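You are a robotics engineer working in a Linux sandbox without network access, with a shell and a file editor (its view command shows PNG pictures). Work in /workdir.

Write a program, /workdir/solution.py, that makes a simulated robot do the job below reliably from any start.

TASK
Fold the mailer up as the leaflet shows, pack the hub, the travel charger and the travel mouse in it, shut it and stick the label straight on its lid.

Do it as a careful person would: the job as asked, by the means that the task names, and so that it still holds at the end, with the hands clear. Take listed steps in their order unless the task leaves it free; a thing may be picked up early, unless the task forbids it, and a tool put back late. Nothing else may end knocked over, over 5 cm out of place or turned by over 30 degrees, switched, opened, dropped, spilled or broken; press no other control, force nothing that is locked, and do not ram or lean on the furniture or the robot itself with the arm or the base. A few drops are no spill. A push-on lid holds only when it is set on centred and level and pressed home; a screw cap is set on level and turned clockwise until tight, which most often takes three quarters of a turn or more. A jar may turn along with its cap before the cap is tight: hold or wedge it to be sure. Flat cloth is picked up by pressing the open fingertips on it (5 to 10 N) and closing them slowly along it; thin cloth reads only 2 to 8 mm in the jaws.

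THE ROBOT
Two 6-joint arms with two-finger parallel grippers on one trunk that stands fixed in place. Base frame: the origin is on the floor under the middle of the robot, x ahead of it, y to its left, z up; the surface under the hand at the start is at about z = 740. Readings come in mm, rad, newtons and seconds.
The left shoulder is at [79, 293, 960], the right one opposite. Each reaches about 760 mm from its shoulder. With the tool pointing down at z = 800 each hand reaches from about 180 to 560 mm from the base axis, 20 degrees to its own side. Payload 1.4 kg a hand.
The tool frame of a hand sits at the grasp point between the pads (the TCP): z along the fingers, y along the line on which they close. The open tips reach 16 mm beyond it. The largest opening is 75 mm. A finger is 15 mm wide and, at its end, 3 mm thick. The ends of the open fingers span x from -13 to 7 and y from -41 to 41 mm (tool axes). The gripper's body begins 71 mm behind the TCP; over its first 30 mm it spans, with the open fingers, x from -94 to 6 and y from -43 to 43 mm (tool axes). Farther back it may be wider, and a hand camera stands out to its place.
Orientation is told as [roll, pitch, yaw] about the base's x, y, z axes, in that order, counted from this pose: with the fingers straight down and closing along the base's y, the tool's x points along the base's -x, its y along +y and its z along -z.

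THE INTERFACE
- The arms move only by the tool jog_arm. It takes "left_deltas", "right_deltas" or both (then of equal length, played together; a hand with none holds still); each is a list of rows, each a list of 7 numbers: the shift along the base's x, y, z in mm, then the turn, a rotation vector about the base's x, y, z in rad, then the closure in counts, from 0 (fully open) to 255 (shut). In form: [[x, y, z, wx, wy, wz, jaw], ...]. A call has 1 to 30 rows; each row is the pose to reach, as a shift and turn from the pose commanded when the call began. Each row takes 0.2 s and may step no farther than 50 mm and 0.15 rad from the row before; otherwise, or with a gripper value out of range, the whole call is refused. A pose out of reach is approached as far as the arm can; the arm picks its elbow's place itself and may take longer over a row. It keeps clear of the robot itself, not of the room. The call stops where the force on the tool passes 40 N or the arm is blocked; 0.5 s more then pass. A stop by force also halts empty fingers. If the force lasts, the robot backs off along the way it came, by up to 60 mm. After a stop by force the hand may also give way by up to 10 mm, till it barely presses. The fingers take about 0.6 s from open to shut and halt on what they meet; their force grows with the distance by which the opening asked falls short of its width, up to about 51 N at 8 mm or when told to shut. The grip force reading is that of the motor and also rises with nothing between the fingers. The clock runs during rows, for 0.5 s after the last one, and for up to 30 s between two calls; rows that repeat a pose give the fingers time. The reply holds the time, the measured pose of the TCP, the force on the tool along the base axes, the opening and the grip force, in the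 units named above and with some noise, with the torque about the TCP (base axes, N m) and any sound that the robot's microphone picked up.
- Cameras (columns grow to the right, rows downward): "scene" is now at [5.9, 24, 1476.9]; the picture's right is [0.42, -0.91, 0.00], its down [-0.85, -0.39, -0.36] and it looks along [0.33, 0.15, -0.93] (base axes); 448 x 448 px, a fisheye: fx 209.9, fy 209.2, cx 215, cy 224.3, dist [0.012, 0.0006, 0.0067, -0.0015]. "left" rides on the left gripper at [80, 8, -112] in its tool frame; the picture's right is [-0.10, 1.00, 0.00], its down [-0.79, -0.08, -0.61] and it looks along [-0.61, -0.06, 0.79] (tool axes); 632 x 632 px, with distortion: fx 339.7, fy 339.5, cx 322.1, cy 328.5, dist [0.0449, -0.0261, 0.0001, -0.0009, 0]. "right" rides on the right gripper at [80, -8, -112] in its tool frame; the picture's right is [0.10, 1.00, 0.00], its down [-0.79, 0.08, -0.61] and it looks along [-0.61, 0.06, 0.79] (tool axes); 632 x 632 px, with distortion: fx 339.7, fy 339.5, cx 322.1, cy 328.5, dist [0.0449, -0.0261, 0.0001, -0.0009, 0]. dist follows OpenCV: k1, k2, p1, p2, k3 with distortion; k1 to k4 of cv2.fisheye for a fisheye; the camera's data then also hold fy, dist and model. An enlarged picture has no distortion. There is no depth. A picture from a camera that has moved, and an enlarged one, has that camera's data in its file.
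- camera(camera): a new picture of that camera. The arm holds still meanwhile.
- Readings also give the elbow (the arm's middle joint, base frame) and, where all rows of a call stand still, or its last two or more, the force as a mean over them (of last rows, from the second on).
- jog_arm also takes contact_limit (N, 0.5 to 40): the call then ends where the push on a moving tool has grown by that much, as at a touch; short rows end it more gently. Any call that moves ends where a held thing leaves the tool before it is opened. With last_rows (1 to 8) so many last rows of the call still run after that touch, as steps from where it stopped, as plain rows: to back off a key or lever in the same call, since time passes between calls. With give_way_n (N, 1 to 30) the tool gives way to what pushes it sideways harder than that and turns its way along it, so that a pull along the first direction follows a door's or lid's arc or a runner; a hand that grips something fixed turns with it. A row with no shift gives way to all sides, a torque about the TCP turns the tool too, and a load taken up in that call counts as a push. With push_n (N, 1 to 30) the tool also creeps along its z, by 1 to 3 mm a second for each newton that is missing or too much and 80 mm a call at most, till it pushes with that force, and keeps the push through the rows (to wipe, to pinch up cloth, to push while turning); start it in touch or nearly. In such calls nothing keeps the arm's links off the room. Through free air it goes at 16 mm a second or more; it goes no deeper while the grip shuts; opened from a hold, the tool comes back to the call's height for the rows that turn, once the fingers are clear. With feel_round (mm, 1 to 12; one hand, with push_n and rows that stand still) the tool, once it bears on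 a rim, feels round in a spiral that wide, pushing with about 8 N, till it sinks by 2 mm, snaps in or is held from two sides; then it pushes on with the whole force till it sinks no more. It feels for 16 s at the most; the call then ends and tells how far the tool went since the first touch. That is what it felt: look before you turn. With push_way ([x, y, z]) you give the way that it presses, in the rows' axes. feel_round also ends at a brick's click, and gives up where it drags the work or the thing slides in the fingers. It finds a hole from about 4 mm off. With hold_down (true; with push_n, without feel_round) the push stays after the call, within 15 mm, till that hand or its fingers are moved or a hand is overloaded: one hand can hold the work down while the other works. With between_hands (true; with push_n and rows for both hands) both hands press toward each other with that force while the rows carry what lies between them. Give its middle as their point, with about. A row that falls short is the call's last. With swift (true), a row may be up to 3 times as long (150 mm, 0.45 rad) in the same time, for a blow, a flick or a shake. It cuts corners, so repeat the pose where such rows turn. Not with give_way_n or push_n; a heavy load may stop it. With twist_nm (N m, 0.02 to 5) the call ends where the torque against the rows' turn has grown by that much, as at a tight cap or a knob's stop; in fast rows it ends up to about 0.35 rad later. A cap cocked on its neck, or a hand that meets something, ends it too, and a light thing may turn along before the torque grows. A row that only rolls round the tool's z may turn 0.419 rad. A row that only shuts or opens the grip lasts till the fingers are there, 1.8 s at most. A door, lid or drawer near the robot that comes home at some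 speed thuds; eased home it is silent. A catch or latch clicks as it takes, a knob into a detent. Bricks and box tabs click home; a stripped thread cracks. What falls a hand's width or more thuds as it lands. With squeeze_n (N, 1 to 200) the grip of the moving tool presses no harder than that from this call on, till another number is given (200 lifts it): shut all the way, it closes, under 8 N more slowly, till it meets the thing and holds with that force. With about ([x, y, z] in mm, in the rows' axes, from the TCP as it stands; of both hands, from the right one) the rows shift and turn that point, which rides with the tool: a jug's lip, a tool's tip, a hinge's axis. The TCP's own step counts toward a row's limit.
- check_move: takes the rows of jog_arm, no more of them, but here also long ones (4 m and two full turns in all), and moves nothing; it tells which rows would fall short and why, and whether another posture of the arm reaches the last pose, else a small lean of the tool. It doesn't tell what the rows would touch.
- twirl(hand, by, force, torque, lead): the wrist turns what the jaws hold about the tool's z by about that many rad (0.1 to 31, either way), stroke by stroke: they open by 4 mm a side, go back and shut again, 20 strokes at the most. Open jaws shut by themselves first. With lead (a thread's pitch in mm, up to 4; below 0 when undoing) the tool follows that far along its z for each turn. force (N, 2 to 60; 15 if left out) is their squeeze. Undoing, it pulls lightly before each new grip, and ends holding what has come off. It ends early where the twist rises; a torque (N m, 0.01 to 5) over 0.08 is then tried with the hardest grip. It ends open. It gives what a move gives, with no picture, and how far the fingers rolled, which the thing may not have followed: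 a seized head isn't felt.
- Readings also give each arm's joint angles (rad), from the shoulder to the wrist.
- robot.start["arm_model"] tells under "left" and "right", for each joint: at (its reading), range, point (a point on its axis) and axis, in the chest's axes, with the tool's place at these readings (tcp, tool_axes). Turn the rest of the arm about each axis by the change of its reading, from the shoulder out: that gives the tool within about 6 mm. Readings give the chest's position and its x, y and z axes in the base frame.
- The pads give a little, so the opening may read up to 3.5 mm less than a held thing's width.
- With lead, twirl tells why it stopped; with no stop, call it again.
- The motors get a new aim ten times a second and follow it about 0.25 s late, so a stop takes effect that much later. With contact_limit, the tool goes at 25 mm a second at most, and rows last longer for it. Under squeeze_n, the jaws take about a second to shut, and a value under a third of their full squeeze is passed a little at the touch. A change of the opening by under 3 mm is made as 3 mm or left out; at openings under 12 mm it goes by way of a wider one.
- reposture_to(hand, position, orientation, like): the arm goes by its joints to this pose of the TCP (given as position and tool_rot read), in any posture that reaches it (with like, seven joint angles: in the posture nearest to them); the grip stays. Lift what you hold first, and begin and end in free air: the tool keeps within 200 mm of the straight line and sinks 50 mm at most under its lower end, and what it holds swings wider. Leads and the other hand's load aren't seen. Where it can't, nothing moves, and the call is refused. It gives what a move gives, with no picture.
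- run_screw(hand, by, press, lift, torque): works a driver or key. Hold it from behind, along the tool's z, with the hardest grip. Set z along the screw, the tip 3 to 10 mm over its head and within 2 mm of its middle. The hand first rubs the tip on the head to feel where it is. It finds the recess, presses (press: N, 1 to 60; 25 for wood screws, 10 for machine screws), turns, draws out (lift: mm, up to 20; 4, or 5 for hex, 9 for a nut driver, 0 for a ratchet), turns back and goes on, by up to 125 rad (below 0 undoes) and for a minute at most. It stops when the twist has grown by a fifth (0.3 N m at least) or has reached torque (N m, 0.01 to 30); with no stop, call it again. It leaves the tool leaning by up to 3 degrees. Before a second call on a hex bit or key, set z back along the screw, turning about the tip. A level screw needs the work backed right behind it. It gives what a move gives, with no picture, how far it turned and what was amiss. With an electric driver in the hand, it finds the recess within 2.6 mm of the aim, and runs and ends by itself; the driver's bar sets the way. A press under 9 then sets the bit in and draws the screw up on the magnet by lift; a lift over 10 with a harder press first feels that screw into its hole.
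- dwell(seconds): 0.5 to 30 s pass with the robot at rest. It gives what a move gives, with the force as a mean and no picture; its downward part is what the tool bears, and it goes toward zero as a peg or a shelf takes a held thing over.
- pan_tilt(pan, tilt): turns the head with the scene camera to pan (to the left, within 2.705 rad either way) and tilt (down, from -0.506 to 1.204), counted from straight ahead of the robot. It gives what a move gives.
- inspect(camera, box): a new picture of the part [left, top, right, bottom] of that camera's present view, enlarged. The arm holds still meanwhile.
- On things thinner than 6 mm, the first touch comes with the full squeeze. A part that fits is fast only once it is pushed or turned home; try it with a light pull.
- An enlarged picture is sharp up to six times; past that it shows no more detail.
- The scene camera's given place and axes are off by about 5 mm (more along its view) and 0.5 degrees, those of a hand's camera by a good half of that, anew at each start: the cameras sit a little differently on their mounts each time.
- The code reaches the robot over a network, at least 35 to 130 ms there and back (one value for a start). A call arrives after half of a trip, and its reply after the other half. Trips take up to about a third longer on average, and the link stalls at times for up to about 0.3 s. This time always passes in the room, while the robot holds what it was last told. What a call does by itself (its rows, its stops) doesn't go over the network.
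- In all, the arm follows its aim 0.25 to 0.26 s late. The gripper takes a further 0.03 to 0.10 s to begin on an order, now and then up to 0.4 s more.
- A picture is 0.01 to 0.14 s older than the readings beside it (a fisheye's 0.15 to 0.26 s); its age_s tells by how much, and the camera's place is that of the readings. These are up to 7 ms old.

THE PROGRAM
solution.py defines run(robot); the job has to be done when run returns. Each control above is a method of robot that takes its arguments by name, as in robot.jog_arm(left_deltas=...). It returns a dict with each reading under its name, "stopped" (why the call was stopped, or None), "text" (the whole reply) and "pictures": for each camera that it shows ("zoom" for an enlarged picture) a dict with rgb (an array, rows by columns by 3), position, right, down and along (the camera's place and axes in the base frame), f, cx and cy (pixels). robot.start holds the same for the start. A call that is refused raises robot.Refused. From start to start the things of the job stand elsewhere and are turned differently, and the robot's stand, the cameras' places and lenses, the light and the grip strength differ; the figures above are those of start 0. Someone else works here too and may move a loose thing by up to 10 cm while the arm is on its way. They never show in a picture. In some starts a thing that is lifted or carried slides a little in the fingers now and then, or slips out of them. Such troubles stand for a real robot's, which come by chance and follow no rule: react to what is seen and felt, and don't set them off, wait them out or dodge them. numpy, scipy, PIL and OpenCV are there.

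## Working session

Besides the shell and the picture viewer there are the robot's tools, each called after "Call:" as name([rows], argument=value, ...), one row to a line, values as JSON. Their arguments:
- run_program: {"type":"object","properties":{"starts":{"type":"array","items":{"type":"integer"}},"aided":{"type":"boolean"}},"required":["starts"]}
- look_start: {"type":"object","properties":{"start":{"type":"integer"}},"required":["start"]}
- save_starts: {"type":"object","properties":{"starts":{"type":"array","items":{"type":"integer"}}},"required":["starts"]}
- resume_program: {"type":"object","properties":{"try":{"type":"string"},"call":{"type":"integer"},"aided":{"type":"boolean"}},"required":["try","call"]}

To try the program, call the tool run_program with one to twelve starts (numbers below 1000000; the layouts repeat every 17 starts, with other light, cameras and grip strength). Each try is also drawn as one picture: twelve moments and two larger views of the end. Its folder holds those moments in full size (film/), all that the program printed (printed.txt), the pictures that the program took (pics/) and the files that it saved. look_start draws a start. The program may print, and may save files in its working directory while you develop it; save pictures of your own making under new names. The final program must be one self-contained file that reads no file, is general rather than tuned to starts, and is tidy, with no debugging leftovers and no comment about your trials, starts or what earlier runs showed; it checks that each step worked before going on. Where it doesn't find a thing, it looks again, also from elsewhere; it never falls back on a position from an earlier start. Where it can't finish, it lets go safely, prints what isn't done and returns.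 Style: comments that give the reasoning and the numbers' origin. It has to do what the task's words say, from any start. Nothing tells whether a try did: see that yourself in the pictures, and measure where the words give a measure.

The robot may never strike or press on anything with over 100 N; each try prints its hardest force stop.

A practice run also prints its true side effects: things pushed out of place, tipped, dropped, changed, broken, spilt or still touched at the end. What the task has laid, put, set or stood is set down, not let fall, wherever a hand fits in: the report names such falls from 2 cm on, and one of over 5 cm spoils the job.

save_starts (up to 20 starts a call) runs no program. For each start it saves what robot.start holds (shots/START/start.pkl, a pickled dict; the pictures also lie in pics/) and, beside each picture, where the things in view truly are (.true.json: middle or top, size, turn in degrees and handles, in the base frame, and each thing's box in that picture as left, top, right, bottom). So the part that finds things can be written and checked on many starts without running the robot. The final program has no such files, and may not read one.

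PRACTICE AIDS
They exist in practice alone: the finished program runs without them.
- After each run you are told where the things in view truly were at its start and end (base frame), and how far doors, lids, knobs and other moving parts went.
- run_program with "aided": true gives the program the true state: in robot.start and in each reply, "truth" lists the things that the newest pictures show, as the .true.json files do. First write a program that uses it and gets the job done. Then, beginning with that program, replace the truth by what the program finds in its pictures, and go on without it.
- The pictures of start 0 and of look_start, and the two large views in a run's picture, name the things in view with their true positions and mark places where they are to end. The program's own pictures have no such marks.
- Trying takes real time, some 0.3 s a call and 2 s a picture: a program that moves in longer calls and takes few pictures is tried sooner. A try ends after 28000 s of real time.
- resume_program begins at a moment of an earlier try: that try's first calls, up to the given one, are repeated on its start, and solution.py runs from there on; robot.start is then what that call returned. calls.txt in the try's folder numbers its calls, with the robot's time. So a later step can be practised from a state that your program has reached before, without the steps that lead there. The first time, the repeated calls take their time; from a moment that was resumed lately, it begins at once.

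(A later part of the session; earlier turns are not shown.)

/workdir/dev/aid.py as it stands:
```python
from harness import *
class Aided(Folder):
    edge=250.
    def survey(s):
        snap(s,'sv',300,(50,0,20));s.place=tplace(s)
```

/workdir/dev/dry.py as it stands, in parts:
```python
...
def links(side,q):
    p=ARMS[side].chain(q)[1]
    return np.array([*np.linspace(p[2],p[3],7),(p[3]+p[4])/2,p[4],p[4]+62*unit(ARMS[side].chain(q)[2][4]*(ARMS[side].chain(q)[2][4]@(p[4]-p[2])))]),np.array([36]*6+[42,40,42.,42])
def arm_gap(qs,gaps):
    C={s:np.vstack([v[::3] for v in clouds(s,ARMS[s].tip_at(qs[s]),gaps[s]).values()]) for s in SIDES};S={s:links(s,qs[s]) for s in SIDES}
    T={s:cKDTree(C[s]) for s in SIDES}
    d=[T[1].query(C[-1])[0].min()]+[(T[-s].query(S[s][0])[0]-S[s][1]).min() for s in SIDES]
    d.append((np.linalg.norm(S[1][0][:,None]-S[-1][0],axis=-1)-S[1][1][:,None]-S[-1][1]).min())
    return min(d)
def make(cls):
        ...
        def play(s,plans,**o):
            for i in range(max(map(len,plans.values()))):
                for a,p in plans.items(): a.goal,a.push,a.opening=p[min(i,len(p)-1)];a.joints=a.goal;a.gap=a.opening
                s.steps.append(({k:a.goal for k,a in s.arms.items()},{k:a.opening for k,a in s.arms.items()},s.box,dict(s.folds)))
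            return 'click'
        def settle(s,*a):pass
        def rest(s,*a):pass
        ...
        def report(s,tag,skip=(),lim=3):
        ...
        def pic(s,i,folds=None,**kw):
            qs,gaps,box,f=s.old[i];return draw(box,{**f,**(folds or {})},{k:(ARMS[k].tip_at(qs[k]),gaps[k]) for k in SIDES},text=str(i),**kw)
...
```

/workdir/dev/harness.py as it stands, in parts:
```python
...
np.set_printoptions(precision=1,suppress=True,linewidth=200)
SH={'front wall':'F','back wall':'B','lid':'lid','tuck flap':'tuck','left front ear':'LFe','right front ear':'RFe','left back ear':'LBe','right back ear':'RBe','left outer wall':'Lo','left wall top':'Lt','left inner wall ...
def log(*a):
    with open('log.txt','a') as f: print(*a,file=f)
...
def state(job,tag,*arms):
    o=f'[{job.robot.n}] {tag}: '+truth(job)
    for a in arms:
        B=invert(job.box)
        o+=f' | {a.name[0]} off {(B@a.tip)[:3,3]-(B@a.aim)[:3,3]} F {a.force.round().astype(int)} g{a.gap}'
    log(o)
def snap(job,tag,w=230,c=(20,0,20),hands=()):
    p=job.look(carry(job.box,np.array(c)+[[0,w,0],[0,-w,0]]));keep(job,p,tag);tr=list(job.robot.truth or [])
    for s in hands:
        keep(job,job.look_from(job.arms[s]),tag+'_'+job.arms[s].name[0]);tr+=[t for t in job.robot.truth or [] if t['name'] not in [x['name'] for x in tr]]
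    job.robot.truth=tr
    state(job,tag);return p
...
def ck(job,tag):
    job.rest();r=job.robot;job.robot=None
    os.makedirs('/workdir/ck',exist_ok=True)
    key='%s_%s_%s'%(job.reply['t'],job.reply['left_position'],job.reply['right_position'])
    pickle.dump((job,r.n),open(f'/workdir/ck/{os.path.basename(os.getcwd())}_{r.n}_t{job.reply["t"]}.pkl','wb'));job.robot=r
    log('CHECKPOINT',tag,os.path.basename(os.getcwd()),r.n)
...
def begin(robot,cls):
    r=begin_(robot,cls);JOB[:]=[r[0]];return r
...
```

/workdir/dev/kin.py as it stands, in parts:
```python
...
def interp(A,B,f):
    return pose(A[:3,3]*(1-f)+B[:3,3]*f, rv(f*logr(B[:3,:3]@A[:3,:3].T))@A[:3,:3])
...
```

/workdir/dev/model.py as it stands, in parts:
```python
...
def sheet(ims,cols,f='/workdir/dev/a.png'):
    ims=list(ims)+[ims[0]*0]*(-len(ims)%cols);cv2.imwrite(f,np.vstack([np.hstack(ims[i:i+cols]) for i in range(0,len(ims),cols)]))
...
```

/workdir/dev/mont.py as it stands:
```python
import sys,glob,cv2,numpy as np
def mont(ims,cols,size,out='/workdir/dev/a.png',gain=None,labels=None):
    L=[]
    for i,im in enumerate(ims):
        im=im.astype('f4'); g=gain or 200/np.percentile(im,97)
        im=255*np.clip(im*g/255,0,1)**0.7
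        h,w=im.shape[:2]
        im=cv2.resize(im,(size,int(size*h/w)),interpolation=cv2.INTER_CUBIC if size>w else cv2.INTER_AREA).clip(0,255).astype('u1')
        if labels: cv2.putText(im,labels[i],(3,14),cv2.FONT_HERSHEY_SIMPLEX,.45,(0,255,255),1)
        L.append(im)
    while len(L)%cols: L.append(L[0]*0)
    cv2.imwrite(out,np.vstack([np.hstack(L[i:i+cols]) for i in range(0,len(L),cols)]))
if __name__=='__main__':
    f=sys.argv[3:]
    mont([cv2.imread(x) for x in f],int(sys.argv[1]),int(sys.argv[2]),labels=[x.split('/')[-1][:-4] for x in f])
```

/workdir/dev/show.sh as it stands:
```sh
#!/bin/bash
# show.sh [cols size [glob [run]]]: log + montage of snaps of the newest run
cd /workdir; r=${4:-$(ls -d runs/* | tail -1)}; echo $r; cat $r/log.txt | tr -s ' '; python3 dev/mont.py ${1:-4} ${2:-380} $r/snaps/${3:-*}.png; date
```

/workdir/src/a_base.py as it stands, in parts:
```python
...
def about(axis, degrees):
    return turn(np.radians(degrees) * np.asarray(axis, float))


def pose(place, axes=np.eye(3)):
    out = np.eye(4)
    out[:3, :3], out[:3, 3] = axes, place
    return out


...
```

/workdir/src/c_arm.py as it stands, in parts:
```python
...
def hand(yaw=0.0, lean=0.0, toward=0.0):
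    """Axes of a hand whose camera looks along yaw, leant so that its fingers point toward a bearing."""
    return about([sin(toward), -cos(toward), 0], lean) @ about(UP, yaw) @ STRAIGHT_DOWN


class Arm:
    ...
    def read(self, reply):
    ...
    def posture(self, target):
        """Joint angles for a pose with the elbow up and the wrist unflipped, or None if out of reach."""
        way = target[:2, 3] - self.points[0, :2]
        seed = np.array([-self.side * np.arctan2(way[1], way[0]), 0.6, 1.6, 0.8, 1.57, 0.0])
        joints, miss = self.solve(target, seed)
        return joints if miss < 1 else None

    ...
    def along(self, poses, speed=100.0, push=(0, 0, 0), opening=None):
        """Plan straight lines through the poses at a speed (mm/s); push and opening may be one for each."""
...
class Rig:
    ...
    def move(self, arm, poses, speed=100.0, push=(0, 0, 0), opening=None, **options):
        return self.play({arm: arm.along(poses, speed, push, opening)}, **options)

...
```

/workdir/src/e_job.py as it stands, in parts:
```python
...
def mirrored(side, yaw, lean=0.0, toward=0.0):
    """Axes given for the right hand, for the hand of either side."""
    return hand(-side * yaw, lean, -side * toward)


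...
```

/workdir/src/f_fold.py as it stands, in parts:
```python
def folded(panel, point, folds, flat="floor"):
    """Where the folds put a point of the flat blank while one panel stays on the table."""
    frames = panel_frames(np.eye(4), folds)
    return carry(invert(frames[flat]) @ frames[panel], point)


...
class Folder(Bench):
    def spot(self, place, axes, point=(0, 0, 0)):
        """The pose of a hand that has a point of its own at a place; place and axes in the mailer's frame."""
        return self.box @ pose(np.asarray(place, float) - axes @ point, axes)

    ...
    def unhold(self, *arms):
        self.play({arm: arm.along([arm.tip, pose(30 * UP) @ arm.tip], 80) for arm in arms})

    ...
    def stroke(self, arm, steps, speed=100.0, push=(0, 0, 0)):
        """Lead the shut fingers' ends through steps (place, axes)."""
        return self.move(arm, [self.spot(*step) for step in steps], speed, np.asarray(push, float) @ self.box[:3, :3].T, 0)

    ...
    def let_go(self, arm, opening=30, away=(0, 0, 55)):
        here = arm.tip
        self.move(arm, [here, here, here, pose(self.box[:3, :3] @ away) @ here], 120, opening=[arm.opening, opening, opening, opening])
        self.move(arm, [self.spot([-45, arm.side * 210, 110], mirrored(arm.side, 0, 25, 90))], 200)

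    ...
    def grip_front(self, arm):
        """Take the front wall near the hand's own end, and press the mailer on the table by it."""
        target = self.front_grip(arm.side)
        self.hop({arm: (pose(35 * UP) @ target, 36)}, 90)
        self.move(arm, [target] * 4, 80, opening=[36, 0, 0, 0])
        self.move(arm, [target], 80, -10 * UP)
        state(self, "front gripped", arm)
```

```bash
cd /workdir && dev/show.sh 4 340 | grep -v '\] \(roll\|down\|squeezed\|pressed\):' | sed 's/L[BF]e=90 //g;s/Li=[0-9]* Lo=90 Lt=80//'
```

```text
runs/061_start1
RESUMED /workdir/ck/060_start1_220_t377.5.pkl 377.5
 # 224 stopped in row 6 (right hand): the held thing left the tool; the commanded pose is now the measured one
[229] : box 351,6,742 h1 B=88 F=90 Lt=80 RBe=90 RFe=90 Ri=116 Ro=90 Rt=64 Rw=-1 lid=6 | r off [ 3.9 13.4 1.7] F [0 1 5] g12.5
 fine [90.4, 63.9, 115.9] tab y 96.7 z 3.4
[232] : box 350,-3,741 h2 B=88 F=90 Lt=80 RBe=90 RFe=90 Ri=108 Ro=90 Rt=72 Rw=-1 lid=6 | r off [2.6 4.4 0.6] F [-2 1 10] g21.8
 fine [90.4, 71.9, 108.2] tab y 96.6 z 2.5
 # 234 heard: click, click
[236] : box 350,-4,742 h2 B=89 F=90 Lt=80 RBe=90 RFe=90 Ri=98 Ro=90 Rt=81 Rw=-1 | r off [-2.3 -1.1 -1.6] F [-1 2 5] g46.8
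 fine [89.6, 81.1, 98.1] tab y 95.5 z 1.5
2
[240] sv: box 349,-7,741 h2 B~89 F~90  RFe=90 Ri=98 Ro=90 Rt=81 Rw=-1
CHECKPOINT right 061_start1 241
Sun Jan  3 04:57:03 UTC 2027
```

View /workdir/dev/a.png

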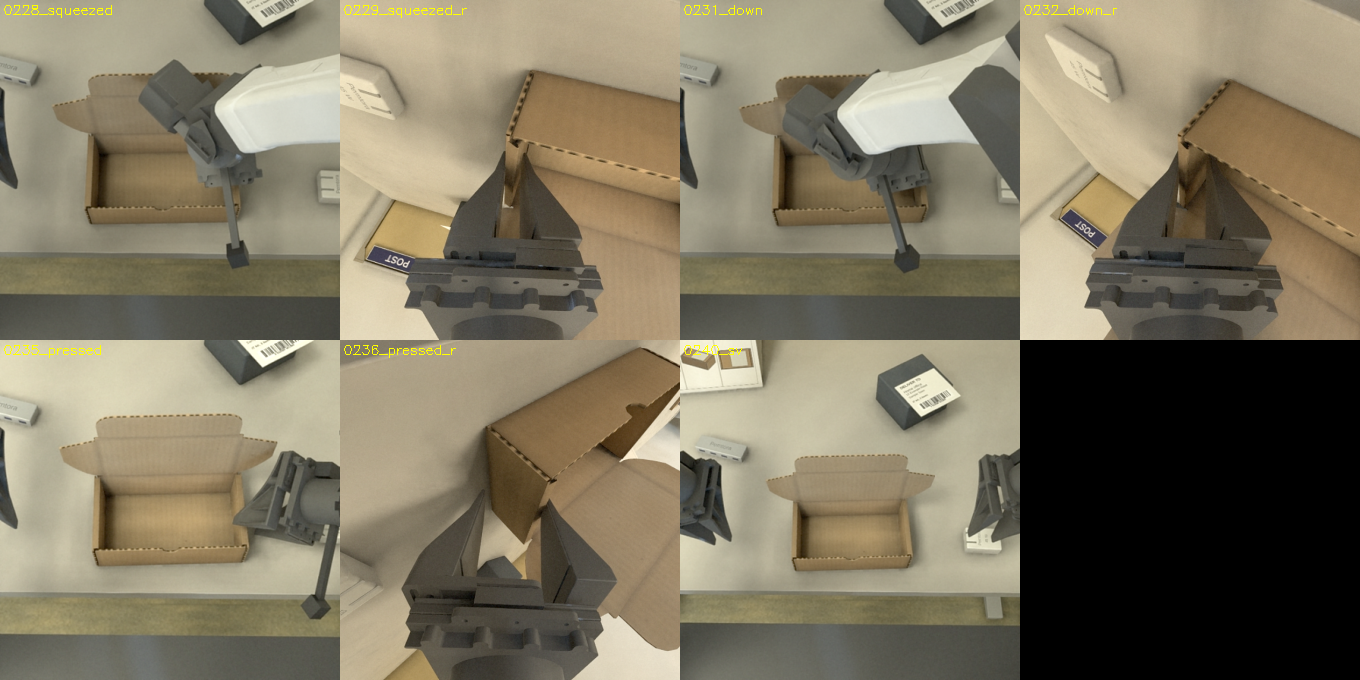

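```bash
cd /workdir
python3 - <<'E'
s=open('dev/dry.py').read()
a=s.index("    return np.array([*np.linspace");b=s.index("def arm_gap")
s=s[:a]+"    return np.array([*np.linspace(p[2],p[3],7),(p[3]+p[4])/2,p[4]]),np.array([36]*6+[42,40,42.])\n"+s[b:]
open('dev/dry.py','w').write(s)
E
cat > src/g_shut.py <<'E'


def on_lid(panel, point, lid=0.0, fold=0.0):
    """Where a point of the lid, or of a flap folded on it, is when the tray stands."""
    return folded(panel, point, {panel: fold, "back": 90, "lid": lid})


def square_to(tilt, force):
    """A force on the outer face of a panel that leans forward from upright by a tilt."""
    return -force * np.array([cos(tilt), 0, sin(tilt)])


class Shutter(Folder):
    def both(self, steps, speed=100.0):
        """Lead both hands through steps(side): a list of (pose, push, opening)."""
        plans = {}
        for side, arm in self.arms.items():
            poses, pushes, openings = zip(*steps(side))
            plans[arm] = arm.along(poses, speed, np.array(pushes, float) @ self.box[:3, :3].T, openings)
        return self.play(plans)

    def crease_tuck(self):
        arm, holder = self.arms[RIGHT], self.arms[LEFT]
        grip = self.spot(on_lid("lid", [188, 66, CARD / 2], 3), mirrored(LEFT, -90, 48, 90))
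        self.move(holder, [pose(self.box[:3, :3] @ [0, 100, 20]) @ grip, grip], 170, opening=60)
        self.move(holder, [grip] * 4, 80, opening=[30, 0, 0, 0])

        def step(tuck, off=0.0):
            return on_lid("tuck", [260, -25, -3 - off], 3, tuck), hand(np.interp(tuck, [0, 90], [15, 0]), 48, np.interp(tuck, [0, 110], [108, 75]))
        first = step(0, 22)
        self.stroke(arm, [(first[0] + [0, -110, 20], first[1]), first], 170)
        snap(self, "behind");state(self, "", arm, holder)
        angles = [0, 20, 45, 70, 95, 112]
        self.stroke(arm, [step(tuck) for tuck in angles], 70, [square_to(tuck, 4.5) for tuck in angles])
        self.rest(5)
        snap(self, "tuck");state(self, "", arm, holder)
        self.stroke(arm, [step(80), step(45, 10), (step(45, 10)[0] + [-30, -150, 0], step(45)[1])], 150)
        self.let_go(holder, 50, (0, 100, 20))
        snap(self, "free")

    def crease_wings(self):
        def step(side, wing, off=0.0):
            reach = np.interp(wing, [50, 90], [48, 38])
            place = on_lid(("wing", side), [np.interp(wing, [50, 90], [168, 172]), side * (WING_Y + reach), 0], 8, wing)
            axes = (about(UP, -side * np.interp(wing, [30, 90], [18, 0])) @ about([1, 0, 0], -side * np.interp(wing, [50, 100], [24, 45]))
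                    @ hand(0, 22))
            force = np.interp(wing, [0, 15, 40, 90], [2, 5, 3.5, 2.5]) * (off == 0)
            return self.spot(place + [0, side * (off + np.interp(wing, [50, 90], [-2, 3])), 0], axes), (0, -side * force, 0), 0
        self.both(lambda side: [step(side, 0, 50), step(side, 0, 10)], 170)
        self.settle(*self.arms.values())
        snap(self, "edges")
        self.both(lambda side: [step(side, wing) for wing in (0, 15, 30)], 40)
        snap(self, "w30");state(self, "", *self.arms.values())
        self.both(lambda side: [step(side, wing) for wing in (50, 70, 90, 110, 122)], 60)
        self.rest(5)
        snap(self, "w120");state(self, "", *self.arms.values())
        self.both(lambda side: [step(side, 95, 5), step(side, 95, 60)], 120)
        snap(self, "free")

    def enter_wings(self):
        def step(side, lid, off=0.0):
            axes = about([0, 1, 0], -0.7 * lid) @ mirrored(side, -68, 46, 112)
            place = on_lid(("wing", side), [190, side * (WING_Y + 30), 0], lid, 102) + [0, side * off, 0]
            return self.spot(place, axes, [0, side * 20, 0]), (square_to(lid, 1.2) + [0, -side * 2, 0]) * (off == 0), 40
        self.both(lambda side: [step(side, 3, 50), step(side, 3, 30)], 170)
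        self.settle(*self.arms.values())
        self.both(lambda side: [step(side, 3)], 50)
        snap(self, "astride");state(self, "", *self.arms.values())
        self.both(lambda side: [step(side, lid) for lid in (20, 40, 58)], 60)
        self.rest(3)
        snap(self, "carried");state(self, "", *self.arms.values())
        self.both(lambda side: [step(side, 50, 50)], 120)
        snap(self, "free")

    def tuck_in(self):
        def step(side, lid, tuck, lift=0.0, aside=0.0):
            if side == LEFT:
                place, axes, push = on_lid("lid", [158, 25, -3], lid), mirrored(LEFT, 20, 48, 105), square_to(lid, 5)
            else:
                place, axes, push = on_lid("tuck", [256, -12, -2], lid, tuck), hand(80, 42, 58), square_to(lid + tuck, (tuck - 65) / 10)
            return self.spot(place + [0, side * aside, lift], axes), push * (lift == 0), 0
        self.both(lambda side: [step(side, 35, 65, 35, 130), step(side, 35, 65, 25)], 170)
        self.settle(*self.arms.values())
        snap(self, "above")
        self.both(lambda side: [step(side, *angles) for angles in [(45, 65), (52, 80), (56, 98), (58, 112)]], 50)
        snap(self, "bent");state(self, "", *self.arms.values())
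        self.both(lambda side: [step(side, *angles) for angles in [(65, 110), (71, 106)]], 30)
        snap(self, "in");state(self, "", *self.arms.values())
        arm = self.arms[RIGHT]
        self.stroke(arm, [((-75, -15, 90), hand(80, 42, 58)), ((-60, -15, 125), hand(80, 42, 70)), (on_lid("lid", [205, -10, -12], 68), hand(80, 42, 80))], 120)
        self.stroke(arm, [(on_lid("lid", [205, -10, -1], lid), hand(80, 42, 80)) for lid in (75, 85, 90)], 40, np.outer([2, 4, 9], -UP))
        self.rest(8)
        snap(self, "home");state(self, "", *self.arms.values())
        self.unhold(*self.arms.values())
        snap(self, "free")
E
cat > dev/t13.py <<'E'
from dry import *
import glob
for f in glob.glob('/workdir/runs/059*/snaps/*_exc.pkl')+glob.glob('/workdir/runs/060*/snaps/*_exc.pkl'):
    d=pickle.load(open(f,'rb'));print(arm_gap({s:a['joints'] for s,a in d['arms'].items()},{s:a['gap'] for s,a in d['arms'].items()}))
TRAY={'front':90,'back':90,'lid':3,**{(e,s):90 for e in('front ear','back ear','outer','rim','inner') for s in SIDES}}
D=make(Shutter);j=D((353,-12,0),TRAY);L,R=j.arms[1],j.arms[-1]
j.let_go(L);j.let_go(R);j.steps=[]
W=lambda w:{('wing',s):w for s in SIDES}
ims=[]
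def P(i,f): ims.extend([j.pic(i,f,az=0,el=15,c=(0,0,130)),j.pic(i,f,az=60,el=60,c=(0,0,130))])
j.crease_tuck();j.report('tuck',lim=9);P(55,{'tuck':100})
j.folds['tuck']=64
j.crease_wings();j.report('wings',lim=9);P(8,W(0));P(len(j.old)-6,W(120))
j.folds.update(W(100))
j.enter_wings();j.report('enter',lim=9);P(len(j.old)-4,{'lid':55})
j.folds.update(W(90));j.folds['lid']=70;j.folds['tuck']=104
j.tuck_in();j.report('in',lim=9);P(len(j.old)-20,{})
sheet(ims[::2]+ims[1::2],5)
E
cd dev; python3 t13.py
```

```text
19.688005912275898
21.59287100145447Traceback (most recent call last):
  File "/workdir/dev/t13.py", line 11, in <module>
    j.crease_tuck();j.report('tuck',lim=9);P(55,{'tuck':100})
    ~~~~~~~~~~~~~^^
  File "/workdir/src/g_shut.py", line 31, in crease_tuck
    self.stroke(arm, [(first[0] + [0, -110, 20], first[1]), first], 170)
    ~~~~~~~~~~~^^^^^^^^^^^^^^^^^^^^^^^^^^^^^^^^^^^^^^^^^^^^^^^^^^^^^^^^^
  File "/workdir/src/f_fold.py", line 85, in stroke
    return self.move(arm, [self.spot(*step) for step in steps], speed, np.asarray(push, float) @ self.box[:3, :3].T, 0)
           ~~~~~~~~~^^^^^^^^^^^^^^^^^^^^^^^^^^^^^^^^^^^^^^^^^^^^^^^^^^^^^^^^^^^^^^^^^^^^^^^^^^^^^^^^^^^^^^^^^^^^^^^^^^^
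  File "/workdir/src/c_arm.py", line 225, in move
    return self.play({arm: arm.along(poses, speed, push, opening)}, **options)
                           ~~~~~~~~~^^^^^^^^^^^^^^^^^^^^^^^^^^^^^
  File "/workdir/src/c_arm.py", line 143, in along
    raise Stuck(f"the {self.name} hand can't reach {np.round(now[0][:3, 3])}")
harness.Stuck: the right hand can't reach [ 428. -147.  966.]
```

View /workdir/dev/a.png

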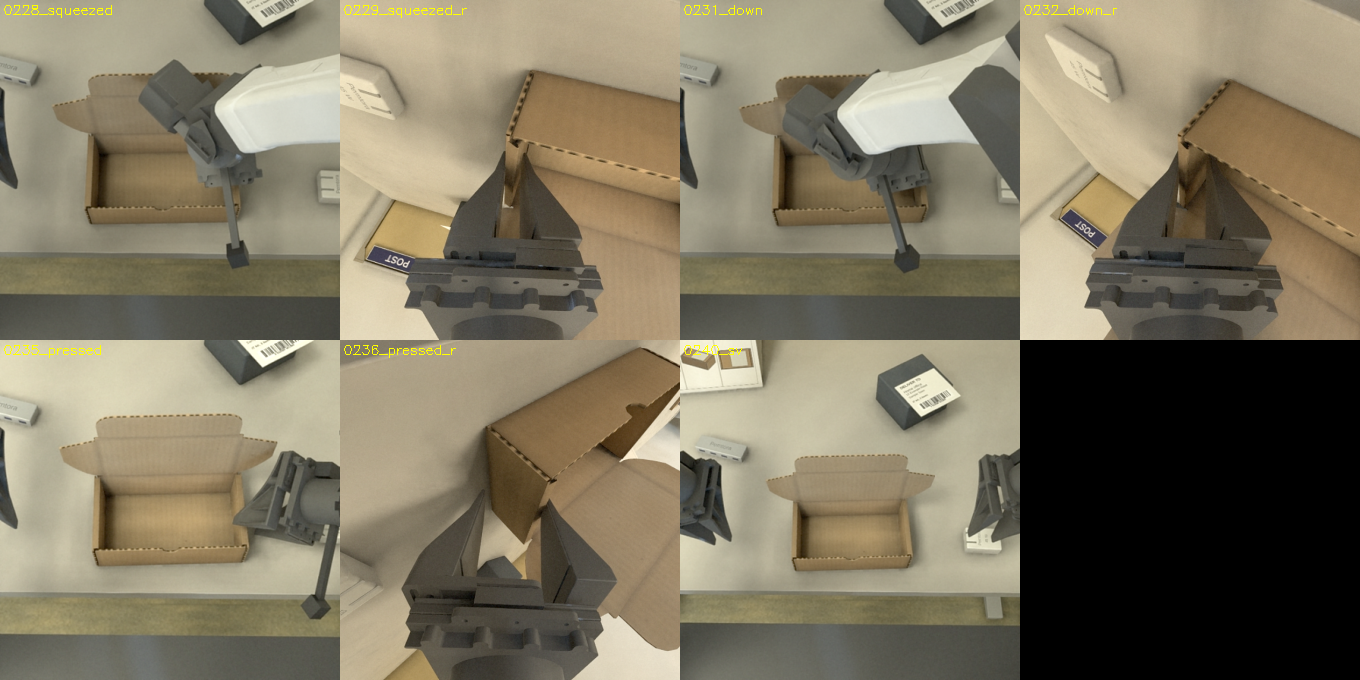

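```bash
cd /workdir/dev; cat > rch.py <<'E'
from dry import *
def marg(side,p,ax):
    q=ARMS[side].posture(pose(p,ax))
    if q is None: return '  --  '
    m=np.degrees(np.minimum(q-ARMS[side].low,ARMS[side].high-q));return f'j{m.argmin()+1}:{m.min():3.0f}'
E
python3 - <<'E'
from rch import *
for p in [(425,-35,945),(425,-145,965),(425,-100,945),(425,25,945),(370,-35,890)]:
    print(p)
    for lean in (35,50,65,80): print('  ',lean,[marg(-1,p,hand(0,lean,t)) for t in (70,80,90,100,110)])
E
```

```text
(425, -35, 945)
   35 ['j4: 44', 'j4: 37', 'j4: 28', 'j4: 17', 'j4:  4']
   50 ['j5: 51', 'j5: 44', 'j5: 40', 'j4: 26', 'j4:  7']
   65 ['j5: 40', 'j5: 31', 'j5: 25', 'j5: 22', 'j4:  4']
   80 ['j5: 32', 'j5: 21', 'j5: 12', 'j5:  7', '  --  ']
(425, -145, 965)
   35 ['j4: 33', 'j4: 25', 'j4: 16', 'j4:  5', '  --  ']
   50 ['j5: 42', 'j4: 35', 'j4: 20', 'j4:  4', '  --  ']
   65 ['j5: 28', 'j5: 23', 'j5: 22', '  --  ', '  --  ']
   80 ['j5: 15', 'j5:  8', 'j5:  7', '  --  ', '  --  ']
(425, -100, 945)
   35 ['j4: 41', 'j4: 33', 'j4: 24', 'j4: 14', 'j4:  2']
   50 ['j5: 45', 'j5: 40', 'j4: 33', 'j4: 16', '  --  ']
   65 ['j5: 32', 'j5: 26', 'j5: 22', 'j4: 15', '  --  ']
   80 ['j5: 22', 'j5: 13', 'j5:  7', '  --  ', '  --  ']
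(425, 25, 945)
   35 ['j4: 45', 'j4: 38', 'j4: 29', 'j4: 17', '  --  ']
   50 ['j5: 56', 'j5: 48', 'j5: 42', 'j4: 32', 'j4: 11']
   65 ['j5: 47', 'j5: 37', 'j5: 29', 'j5: 24', 'j4: 18']
   80 ['j4: 39', 'j5: 29', 'j5: 19', 'j5: 10', 'j5:  7']
(370, -35, 890)
   35 ['j4: 62', 'j4: 55', 'j4: 48', 'j4: 39', 'j4: 29']
   50 ['j3: 48', 'j5: 46', 'j5: 40', 'j5: 38', 'j4: 31']
   65 ['j3: 36', 'j5: 33', 'j5: 26', 'j5: 22', 'j5: 22']
   80 ['j4: 19', 'j5: 23', 'j5: 14', 'j5:  7', 'j5:  8']
```

```bash
cd /workdir; sed -i 's/hand(np.interp(tuck, \[0, 90\], \[15, 0\]), 48, np.interp(tuck, \[0, 110\], \[108, 75\]))/hand(0, 48, np.interp(tuck, [45, 110], [93, 78]))/' src/g_shut.py; cd dev; python3 t13.py
```

```text
19.688005912275898
21.59287100145447
tuck (64 steps): Rj4=14@22 R/lid=7@36 R/tuck=-25@36 Lj6=8@12
wings (29 steps): L/Lwing=-5@7 R/Rwing=-5@7
enter (30 steps): L/lid=-23@15 L/tuck=3@17 L/Lwing=-24@22 R/lid=-23@15 R/tuck=3@17 R/Rwing=-24@22
in (53 steps): ARMS=47@50 L/lid=-50@31 R/front=-1@34 R/lid=-24@47 R/tuck=-25@33
```

View /workdir/dev/a.png

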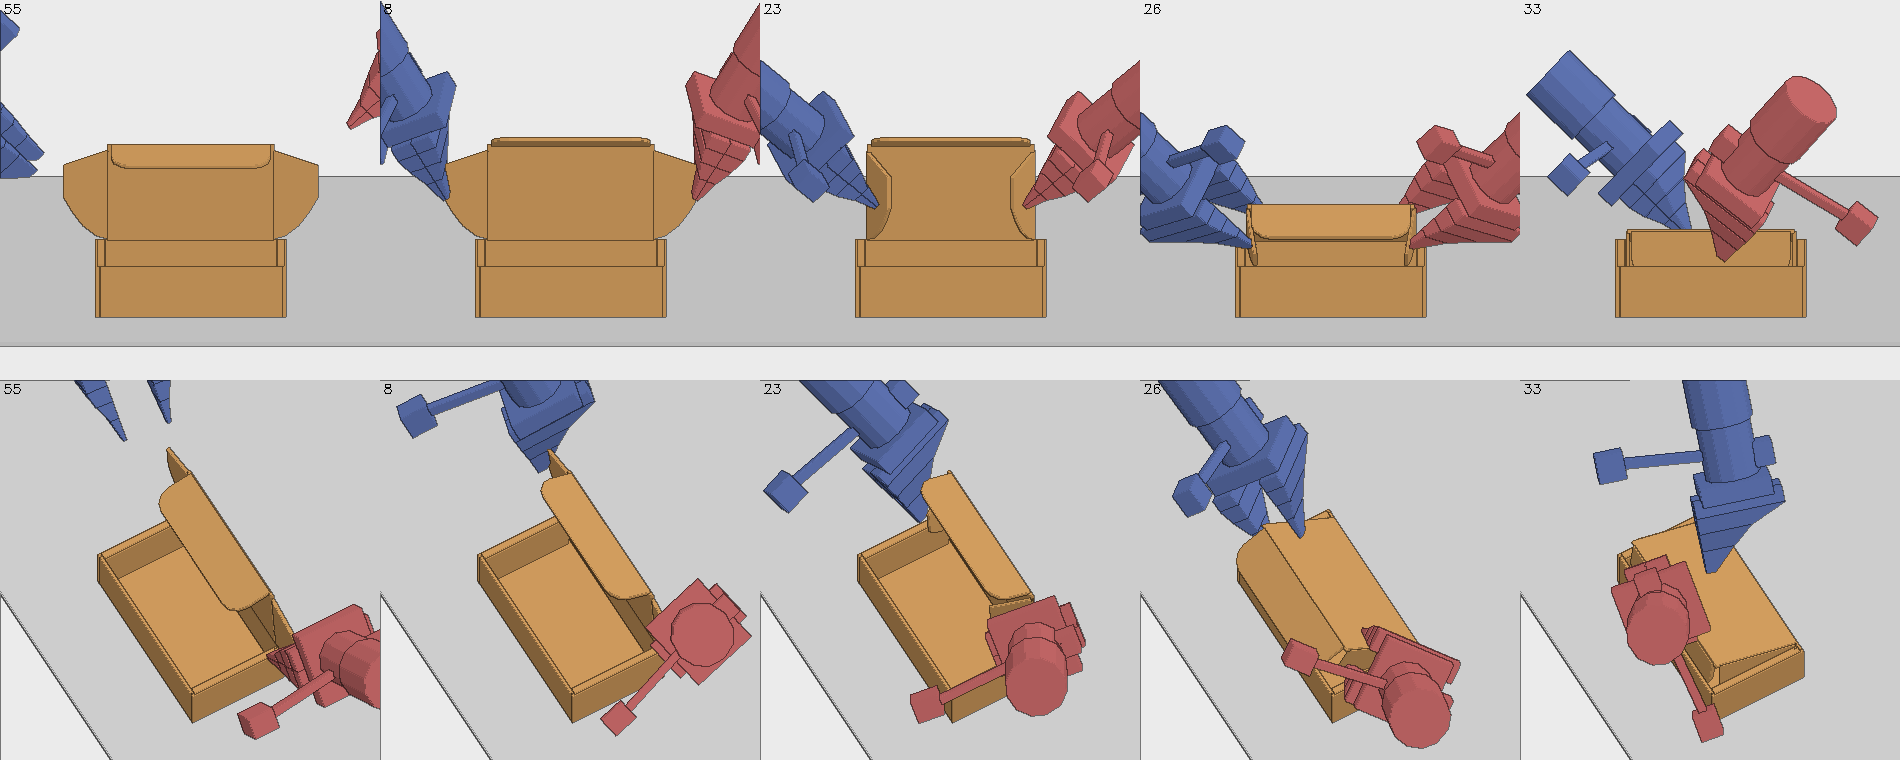

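```bash
cd /workdir; sed -i 's/np.interp(wing, \[50, 100\], \[24, 45\])/np.interp(wing, [45, 100], [10, 45])/; s/np.interp(wing, \[50, 90\], \[-2, 3\])/np.interp(wing, [45, 70], [6, 3])/' src/g_shut.py; cat > solution.py <<'E'
import sys;sys.path.insert(0,'/workdir/dev')
from aid import *
@safe
def run(robot):
    j,fresh=begin(robot,Aided);L,R=j.arms[LEFT],j.arms[RIGHT]
    j.crease_tuck();j.survey();ck(j,'tuck');j.crease_wings();j.survey();ck(j,'wings');j.enter_wings();j.survey();ck(j,'entered');j.tuck_in();j.rest(10);j.survey();ck(j,'shut')
E
sed -i 's/class Aided(Folder)/class Aided(Shutter)/' dev/aid.py
cat > dev/show.sh <<'E'
#!/bin/bash
# show.sh [cols size [glob [run]]]: log + montage of snaps of the newest run; Q=1 hides tray angles
cd /workdir; r=${4:-$(ls -d runs/* | tail -1)}; echo $r; cat $r/log.txt | if [ -n "$Q" ]; then sed -E 's/ ([LR][FB]e|[LR][iot])=[-0-9]+//g'; else cat; fi | tr -s ' '; python3 dev/mont.py ${1:-4} ${2:-380} $r/snaps/${3:-*}.png; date
E
```

```text
(no output)
```

Call:
resume_program(try="061_start1", call=241, aided=true)

```text
start 1: the program ran to its end; ended at 468 s after 40 calls; force stops 0; side effects: none; picture: runs/062_start1/film.png
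truly, at the start (base frame, mm): mailer middle [419.0, 37.0, 741.0], turned -91.0 degrees; hub middle [558.0, 265.0, 748.0], turned -106.0 degrees; mailer inside top [423.0, 37.0, 743.0], turned -91.0 degrees; travel charger middle [346.0, -248.0, 751.0], turned -26.0 degrees; travel mouse middle [473.0, 427.0, 752.0], turned -119.0 degrees; label middle [657.0, -173.0, 815.0], turned -52.0 degrees; mailer right front ear middle [333.0, -86.0, 741.0], turned to -0.0 degrees (shut 90.0, open 0.0); mailer right wall top middle [416.0, -127.0, 741.0], turned to 0.0 degrees (shut 90.0, open 0.0); mailer right outer wall middle [417.0, -95.0, 741.0], turned to -0.0 degrees (shut 90.0, open 0.0); mailer right inner wall middle [416.0, -158.0, 741.0], turned to 0.0 degrees (shut 90.0, open 0.0); mailer left front ear middle [337.0, 163.0, 741.0], turned to -0.0 degrees (shut 90.0, open 0.0); mailer front wall middle [334.0, 39.0, 741.0], turned to 0.0 degrees (shut 90.0, open 0.0); mailer left outer wall middle [421.0, 169.0, 741.0], turned to -0.0 degrees (shut 90.0, open 0.0); mailer left wall top middle [421.0, 201.0, 741.0], turned to 0.0 degrees (shut 90.0, open 0.0); mailer left inner wall middle [421.0, 232.0, 741.0], turned to 0.0 degrees (shut 90.0, open 0.0); mailer right back ear middle [500.0, -89.0, 741.0], turned to 0.0 degrees (shut 90.0, open 0.0)
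truly, at the end (base frame, mm): mailer middle [393.0, 80.0, 741.0], turned -138.0 degrees; hub middle [558.0, 265.0, 748.0], turned -106.0 degrees; mailer inside top [396.0, 77.0, 743.0], turned -138.0 degrees; travel mouse middle [473.0, 427.0, 752.0], turned -119.0 degrees; label middle [657.0, -165.0, 815.0], turned -57.0 degrees; mailer right lid wing middle [336.0, -21.0, 852.0], turned to 29.7 degrees (shut 90.0, open 0.0); mailer front wall middle [355.0, 122.0, 770.0], turned to 90.1 degrees (shut 90.0, open 0.0); mailer left front ear middle [447.0, 171.0, 769.0], turned to 89.5 degrees (shut 90.0, open 0.0); mailer left wall top middle [468.0, 147.0, 799.0], turned to 84.1 degrees (shut 90.0, open 0.0); mailer left inner wall middle [465.0, 145.0, 771.0], turned to 95.2 degrees (shut 90.0, open 0.0); mailer right wall top middle [318.0, 14.0, 799.0], turned to 81.6 degrees (shut 90.0, open 0.0); mailer left outer wall middle [470.0, 149.0, 770.0], turned to 89.5 degrees (shut 90.0, open 0.0); mailer right outer wall middle [316.0, 11.0, 770.0], turned to 89.6 degrees (shut 90.0, open 0.0); mailer left lid wing middle [499.0, 126.0, 852.0], turned to 31.8 degrees (shut 90.0, open 0.0); mailer right inner wall middle [321.0, 16.0, 771.0], turned to 97.6 degrees (shut 90.0, open 0.0); mailer left back ear middle [489.0, 124.0, 769.0], turned to 89.5 degrees (shut 90.0, open 0.0)
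truly, parts that move: mailer right front ear turns from 90 (shut) to 0 (open) degrees: -0 at the start, -0 to 92.6 on the way, 89.5 at the end; mailer right wall top turns from 90 (shut) to 0 (open) degrees: 0 at the start, 0 to 98.3 on the way, 81.6 at the end; mailer right outer wall turns from 90 (shut) to 0 (open) degrees: -0 at the start, -0 to 90.5 on the way, 89.6 at the end; mailer right inner wall turns from 90 (shut) to 0 (open) degrees: 0 at the start, 0 to 115.9 on the way, 97.6 at the end; mailer left front ear turns from 90 (shut) to 0 (open) degrees: -0 at the start, -0 to 89.5 on the way, 89.5 at the end; mailer front wall turns from 90 (shut) to 0 (open) degrees: 0 at the start, 0 to 90.2 on the way, 90.1 at the end; mailer left outer wall turns from 90 (shut) to 0 (open) degrees: -0 at the start, -0 to 89.6 on the way, 89.5 at the end; mailer left wall top turns from 90 (shut) to 0 (open) degrees: 0 at the start, 0 to 84.1 on the way, 84.1 at the end
```

```bash
cd /workdir && Q=1 dev/show.sh 7 260
```

```text
runs/062_start1
RESUMED /workdir/ck/061_start1_241_t403.4.pkl 403.4
[245] behind: box 339,-7,745 h2 TILT 3 B=89 F=90 Rw=-1 lid=5 tuck=1
[245] : box 339,-7,745 h2 TILT 3 B=89 F=90 Rw=-1 lid=5 tuck=1 | r off [-1.2 -1.7 2.9] F [-3 -1 0] g0.0 | l off [-2.2 0.9 -0.5] F [1 0 0] g2.1
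[248] tuck: box 331,-5,742 h-3 B=90 Rw=-1 lid=4 tuck=11
[248] : box 331,-5,742 h-3 B=90 Rw=-1 lid=4 tuck=11 | r off [22.9 -2.3 2. ] F [5 0 5] g0.0 | l off [-10.7 1.2 -0.9] F [-4 1 0] g2.3
[252] free: box 335,-8,741 h1 F~90 Rw=-1 lid=5
[253] sv: box 335,-8,741 h1 F~90 Rw=-1 lid=5
CHECKPOINT tuck 062_start1 254
[257] edges: box 335,-8,741 h1 F~90 Rw=-1 lid=5
[259] w30: box 329,-9,741 h1 F~90 Lw=8 Rw=7 lid=11
[259] : box 329,-9,741 h1 F~90 Lw=8 Rw=7 lid=11 | l off [ 2.6 -0.8 -0.3] F [2 3 1] g0.0 | r off [ 3.1 -0.3 0.8] F [ 0 -4 0] g0.0
[262] w120: box 345,39,741 h-17 F=90 Lw=32 Rw=35 lid=7
[262] : box 345,39,741 h-17 F=90 Lw=32 Rw=35 lid=7 | l off [-1.9 -3.7 1.5] F [-2 1 1] g0.0 | r off [-1.1 2.4 1.3] F [-1 -1 1] g0.0
[264] free: box 345,39,741 h-17 F=90 Lw=32 Rw=34 lid=7
[265] sv: box 345,39,741 h-17 F=90 Lw=32 Rw=34 lid=7
CHECKPOINT wings 062_start1 266
[271] astride: box 406,60,741 h-38 F=90 Lw=32 Rw=29 lid=8
[271] : box 406,60,741 h-38 F=90 Lw=32 Rw=29 lid=8 | l off [-5.8 3.2 -8. ] F [ 2 1 -1] g40.0 | r off [-1.7 0.1 1.1] F [-1 -1 2] g40.0
[274] carried: box 393,80,741 h-48 B=90 F=90 Rw=30 lid=8
[274] : box 393,80,741 h-48 B=90 F=90 Rw=30 lid=8 | l off [ -8. 4.9 -13.1] F [ 2 0 -1] g40.0 | r off [-0.9 1. 1.2] F [0 0 1] g40.0
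[276] free: box 393,80,741 h-48 F=90 Lw=32 Rw=30 lid=8
[277] sv: box 393,80,741 h-48 F=90 Lw=32 Rw=30 lid=8
CHECKPOINT entered 062_start1 278
EXC Stuck("the left hand can't reach [536. 152. 872.]") [('sol', 6), ('g_s', 82), ('g_s', 19), ('c_a', 143)]
[281] exc: box 393,80,741 h-48 B~90 F=90 Lw=32 Rw=30 lid=8
[281] exc: box 393,80,741 h-48 B~90 F=90 Lw=32 Rw=30 lid=8 | l off [-4.4 4.2 -8.4] F [-2 -1 1] g40.0 | r off [0.1 1.8 0.1] F [ 2 1 -1] g40.0
[array([-77.5, 49.1, 87.1]), array([ 60.5, -175.5, 95.6])]
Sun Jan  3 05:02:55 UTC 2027
```

View /workdir/dev/a.png

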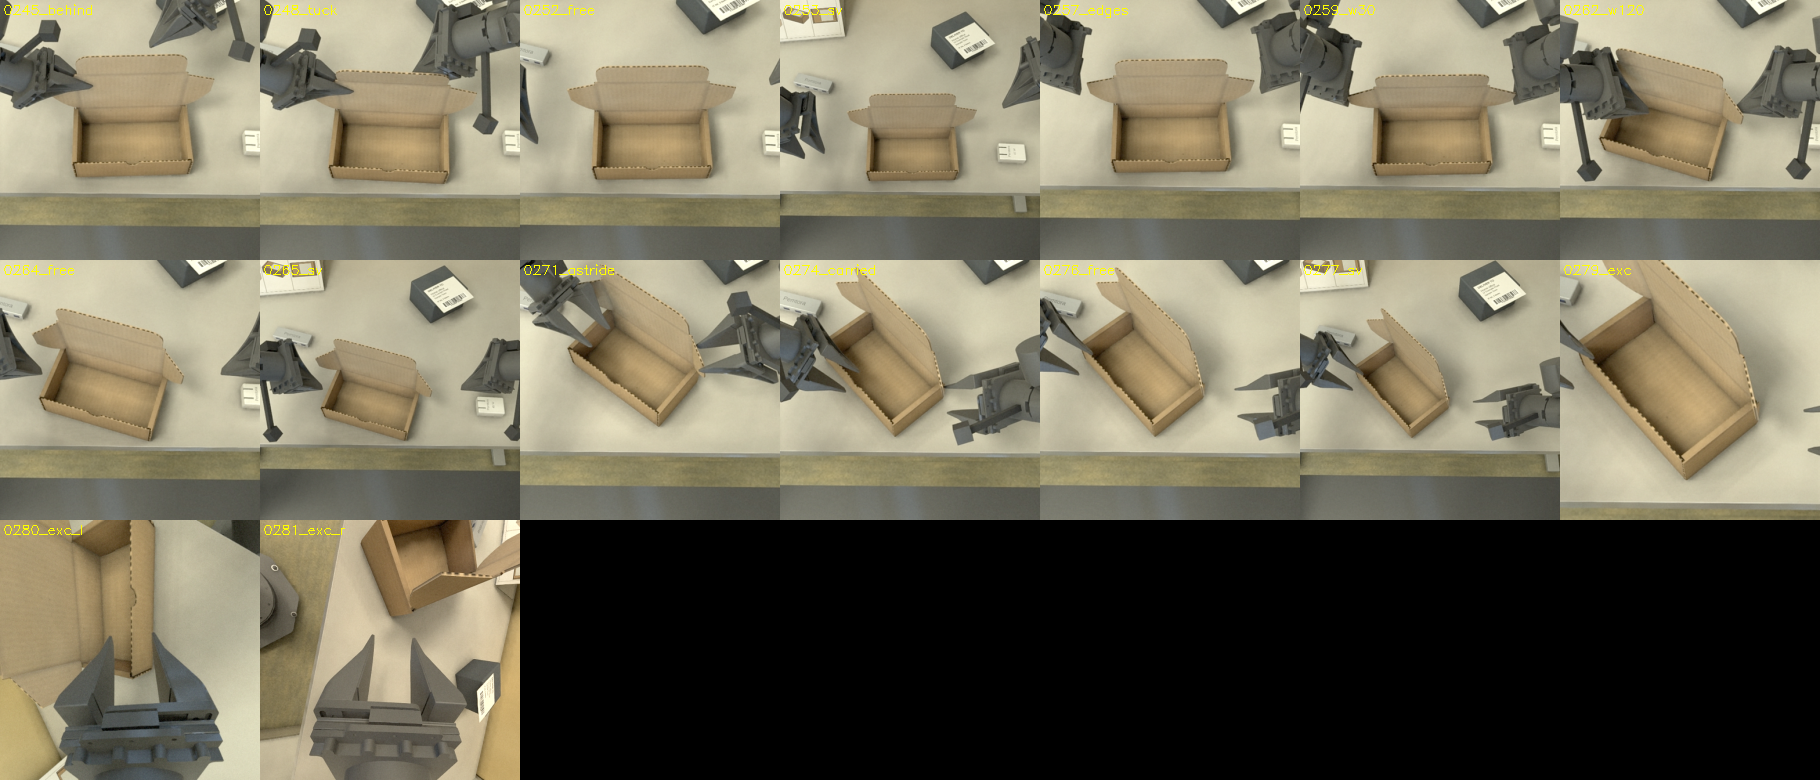

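```bash
cd /workdir
python3 - <<'E'
s=open('src/g_shut.py').read()
a=s.index("    def crease_tuck(");b=s.index("    def tuck_in(")
s=s[:a]+'''    def crease_tuck(self, arm):
        side = arm.side

        def grip(tuck, lid, aside=0.0):
            return self.spot(on_lid("tuck", [260, side * (60 + aside), CARD / 2], lid, tuck),
                             about([0, 1, 0], -lid - tuck) @ mirrored(side, -90, 70, 90))
        self.move(arm, [grip(0, 5, 90), grip(0, 5)], 170, opening=60)
        self.move(arm, [grip(0, 5)] * 4, 80, opening=[30, 0, 0, 0])
        snap(self, "gripped");state(self, "", arm)
        self.move(arm, [grip(tuck, 0) for tuck in (20, 45, 70, 95, 115)], 150, 1.5 * self.box[:3, 0])
        self.rest(5)
        snap(self, "tuck");state(self, "", arm)
        self.move(arm, [grip(90, 3), grip(65, 5), grip(65, 5), grip(65, 5), grip(65, 5, 90)], 170, opening=[0, 0, 24, 24, 24])
        snap(self, "free")

    def fold_wing(self, arm):
        side = arm.side
        axes = mirrored(side, -60, 48, 72)

        def step(angle, reach=38.0):
            return on_lid(("wing", side), [168, side * (WING_Y + reach), -4], 3 + 9 * cos(angle) * (angle >= 0), angle), axes
        first = step(-35, 42)[0]
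        self.stroke(arm, [(first + [0, side * 45, 10], axes), (first, axes)], 170)
        angles = np.array([0, 30, 60, 90, 115, 142])
        self.stroke(arm, [step(angle) for angle in angles], 70, 2.4 * np.c_[-cos(angles), -side * sin(angles), 0 * angles])
        self.rest(7)
        snap(self, "wing");state(self, "", arm)
        self.stroke(arm, [step(100), step(70), (step(70)[0] + [-10, side * 50, 10], axes)], 150)
        snap(self, "free")

'''+s[b:]
s=s.replace('''square_to(lid, 5)''','''square_to(lid, lid / 12)''')
s=s.replace("[step(side, 35, 65, 35, 130), step(side, 35, 65, 25)], 170)","[step(side, 5, 65, 35, 130), step(side, 5, 65, 20)], 170)")
s=s.replace("return self.spot(place + [0, side * aside, lift], axes)","return self.spot(place + [lift * (side == LEFT), side * aside, lift], axes)")
s=s.replace("""        self.both(lambda side: [step(side, *angles) for angles in [(45, 65), (52, 80), (56, 98), (58, 112)]], 50)
""","""        self.both(lambda side: [step(side, *angles) for angles in [(8, 75), (18, 90), (35, 90), (48, 95)]], 60)
        snap(self, "wings");state(self, "", *self.arms.values())
        self.both(lambda side: [step(side, *angles) for angles in [(55, 103), (58, 112)]], 50)
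""")
s=s.replace("mirrored(LEFT, 20, 48, 105)","mirrored(LEFT, 0, 55, 98)")
open('src/g_shut.py','w').write(s)
E
cat > dev/t13.py <<'E'
from dry import *
TRAY={'front':90,'back':90,'lid':3,**{(e,s):90 for e in('front ear','back ear','outer','rim','inner') for s in SIDES}}
D=make(Shutter);j=D((353,-12,0),TRAY);L,R=j.arms[1],j.arms[-1]
j.let_go(L);j.let_go(R);j.steps=[]
W=lambda w:{('wing',s):w for s in SIDES}
j.grip_front(L);j.crease_tuck(R);j.report('tuck',lim=9)
j.folds['tuck']=64
j.fold_wing(R);j.report('wing',lim=9);j.folds['wing',-1]=85
j.let_go(L);j.grip_front(R);j.fold_wing(L);j.let_go(R);j.report('wing',lim=9)
j.folds.update(W(90))
j.tuck_in();j.report('in',lim=9)
E
cat > solution.py <<'E'
import sys;sys.path.insert(0,'/workdir/dev')
from aid import *
@safe
def run(robot):
    j,fresh=begin(robot,Aided);L,R=j.arms[LEFT],j.arms[RIGHT]
    j.grip_front(L);j.crease_tuck(R);j.fold_wing(R);j.let_go(L);j.survey();ck(j,'tuck');j.let_go(R,0,(0,-30,0));j.grip_front(R);j.fold_wing(L);j.let_go(R);j.survey();ck(j,'wings');j.tuck_in();j.rest(10);j.survey();ck(j,'shut')
E
cd dev; python3 t13.py
```

```text
Traceback (most recent call last):
  File "/workdir/dev/t13.py", line 6, in <module>
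    j.grip_front(L);j.crease_tuck(R);j.report('tuck',lim=9)
                    ~~~~~~~~~~~~~^^^
  File "/workdir/src/g_shut.py", line 31, in crease_tuck
    self.move(arm, [grip(tuck, 0) for tuck in (20, 45, 70, 95, 115)], 150, 1.5 * self.box[:3, 0])
    ~~~~~~~~~^^^^^^^^^^^^^^^^^^^^^^^^^^^^^^^^^^^^^^^^^^^^^^^^^^^^^^^^^^^^^^^^^^^^^^^^^^^^^^^^^^^^
  File "/workdir/src/c_arm.py", line 225, in move
    return self.play({arm: arm.along(poses, speed, push, opening)}, **options)
                           ~~~~~~~~~^^^^^^^^^^^^^^^^^^^^^^^^^^^^^
  File "/workdir/src/c_arm.py", line 143, in along
    raise Stuck(f"the {self.name} hand can't reach {np.round(now[0][:3, 3])}")
harness.Stuck: the right hand can't reach [373. -72. 905.]
```

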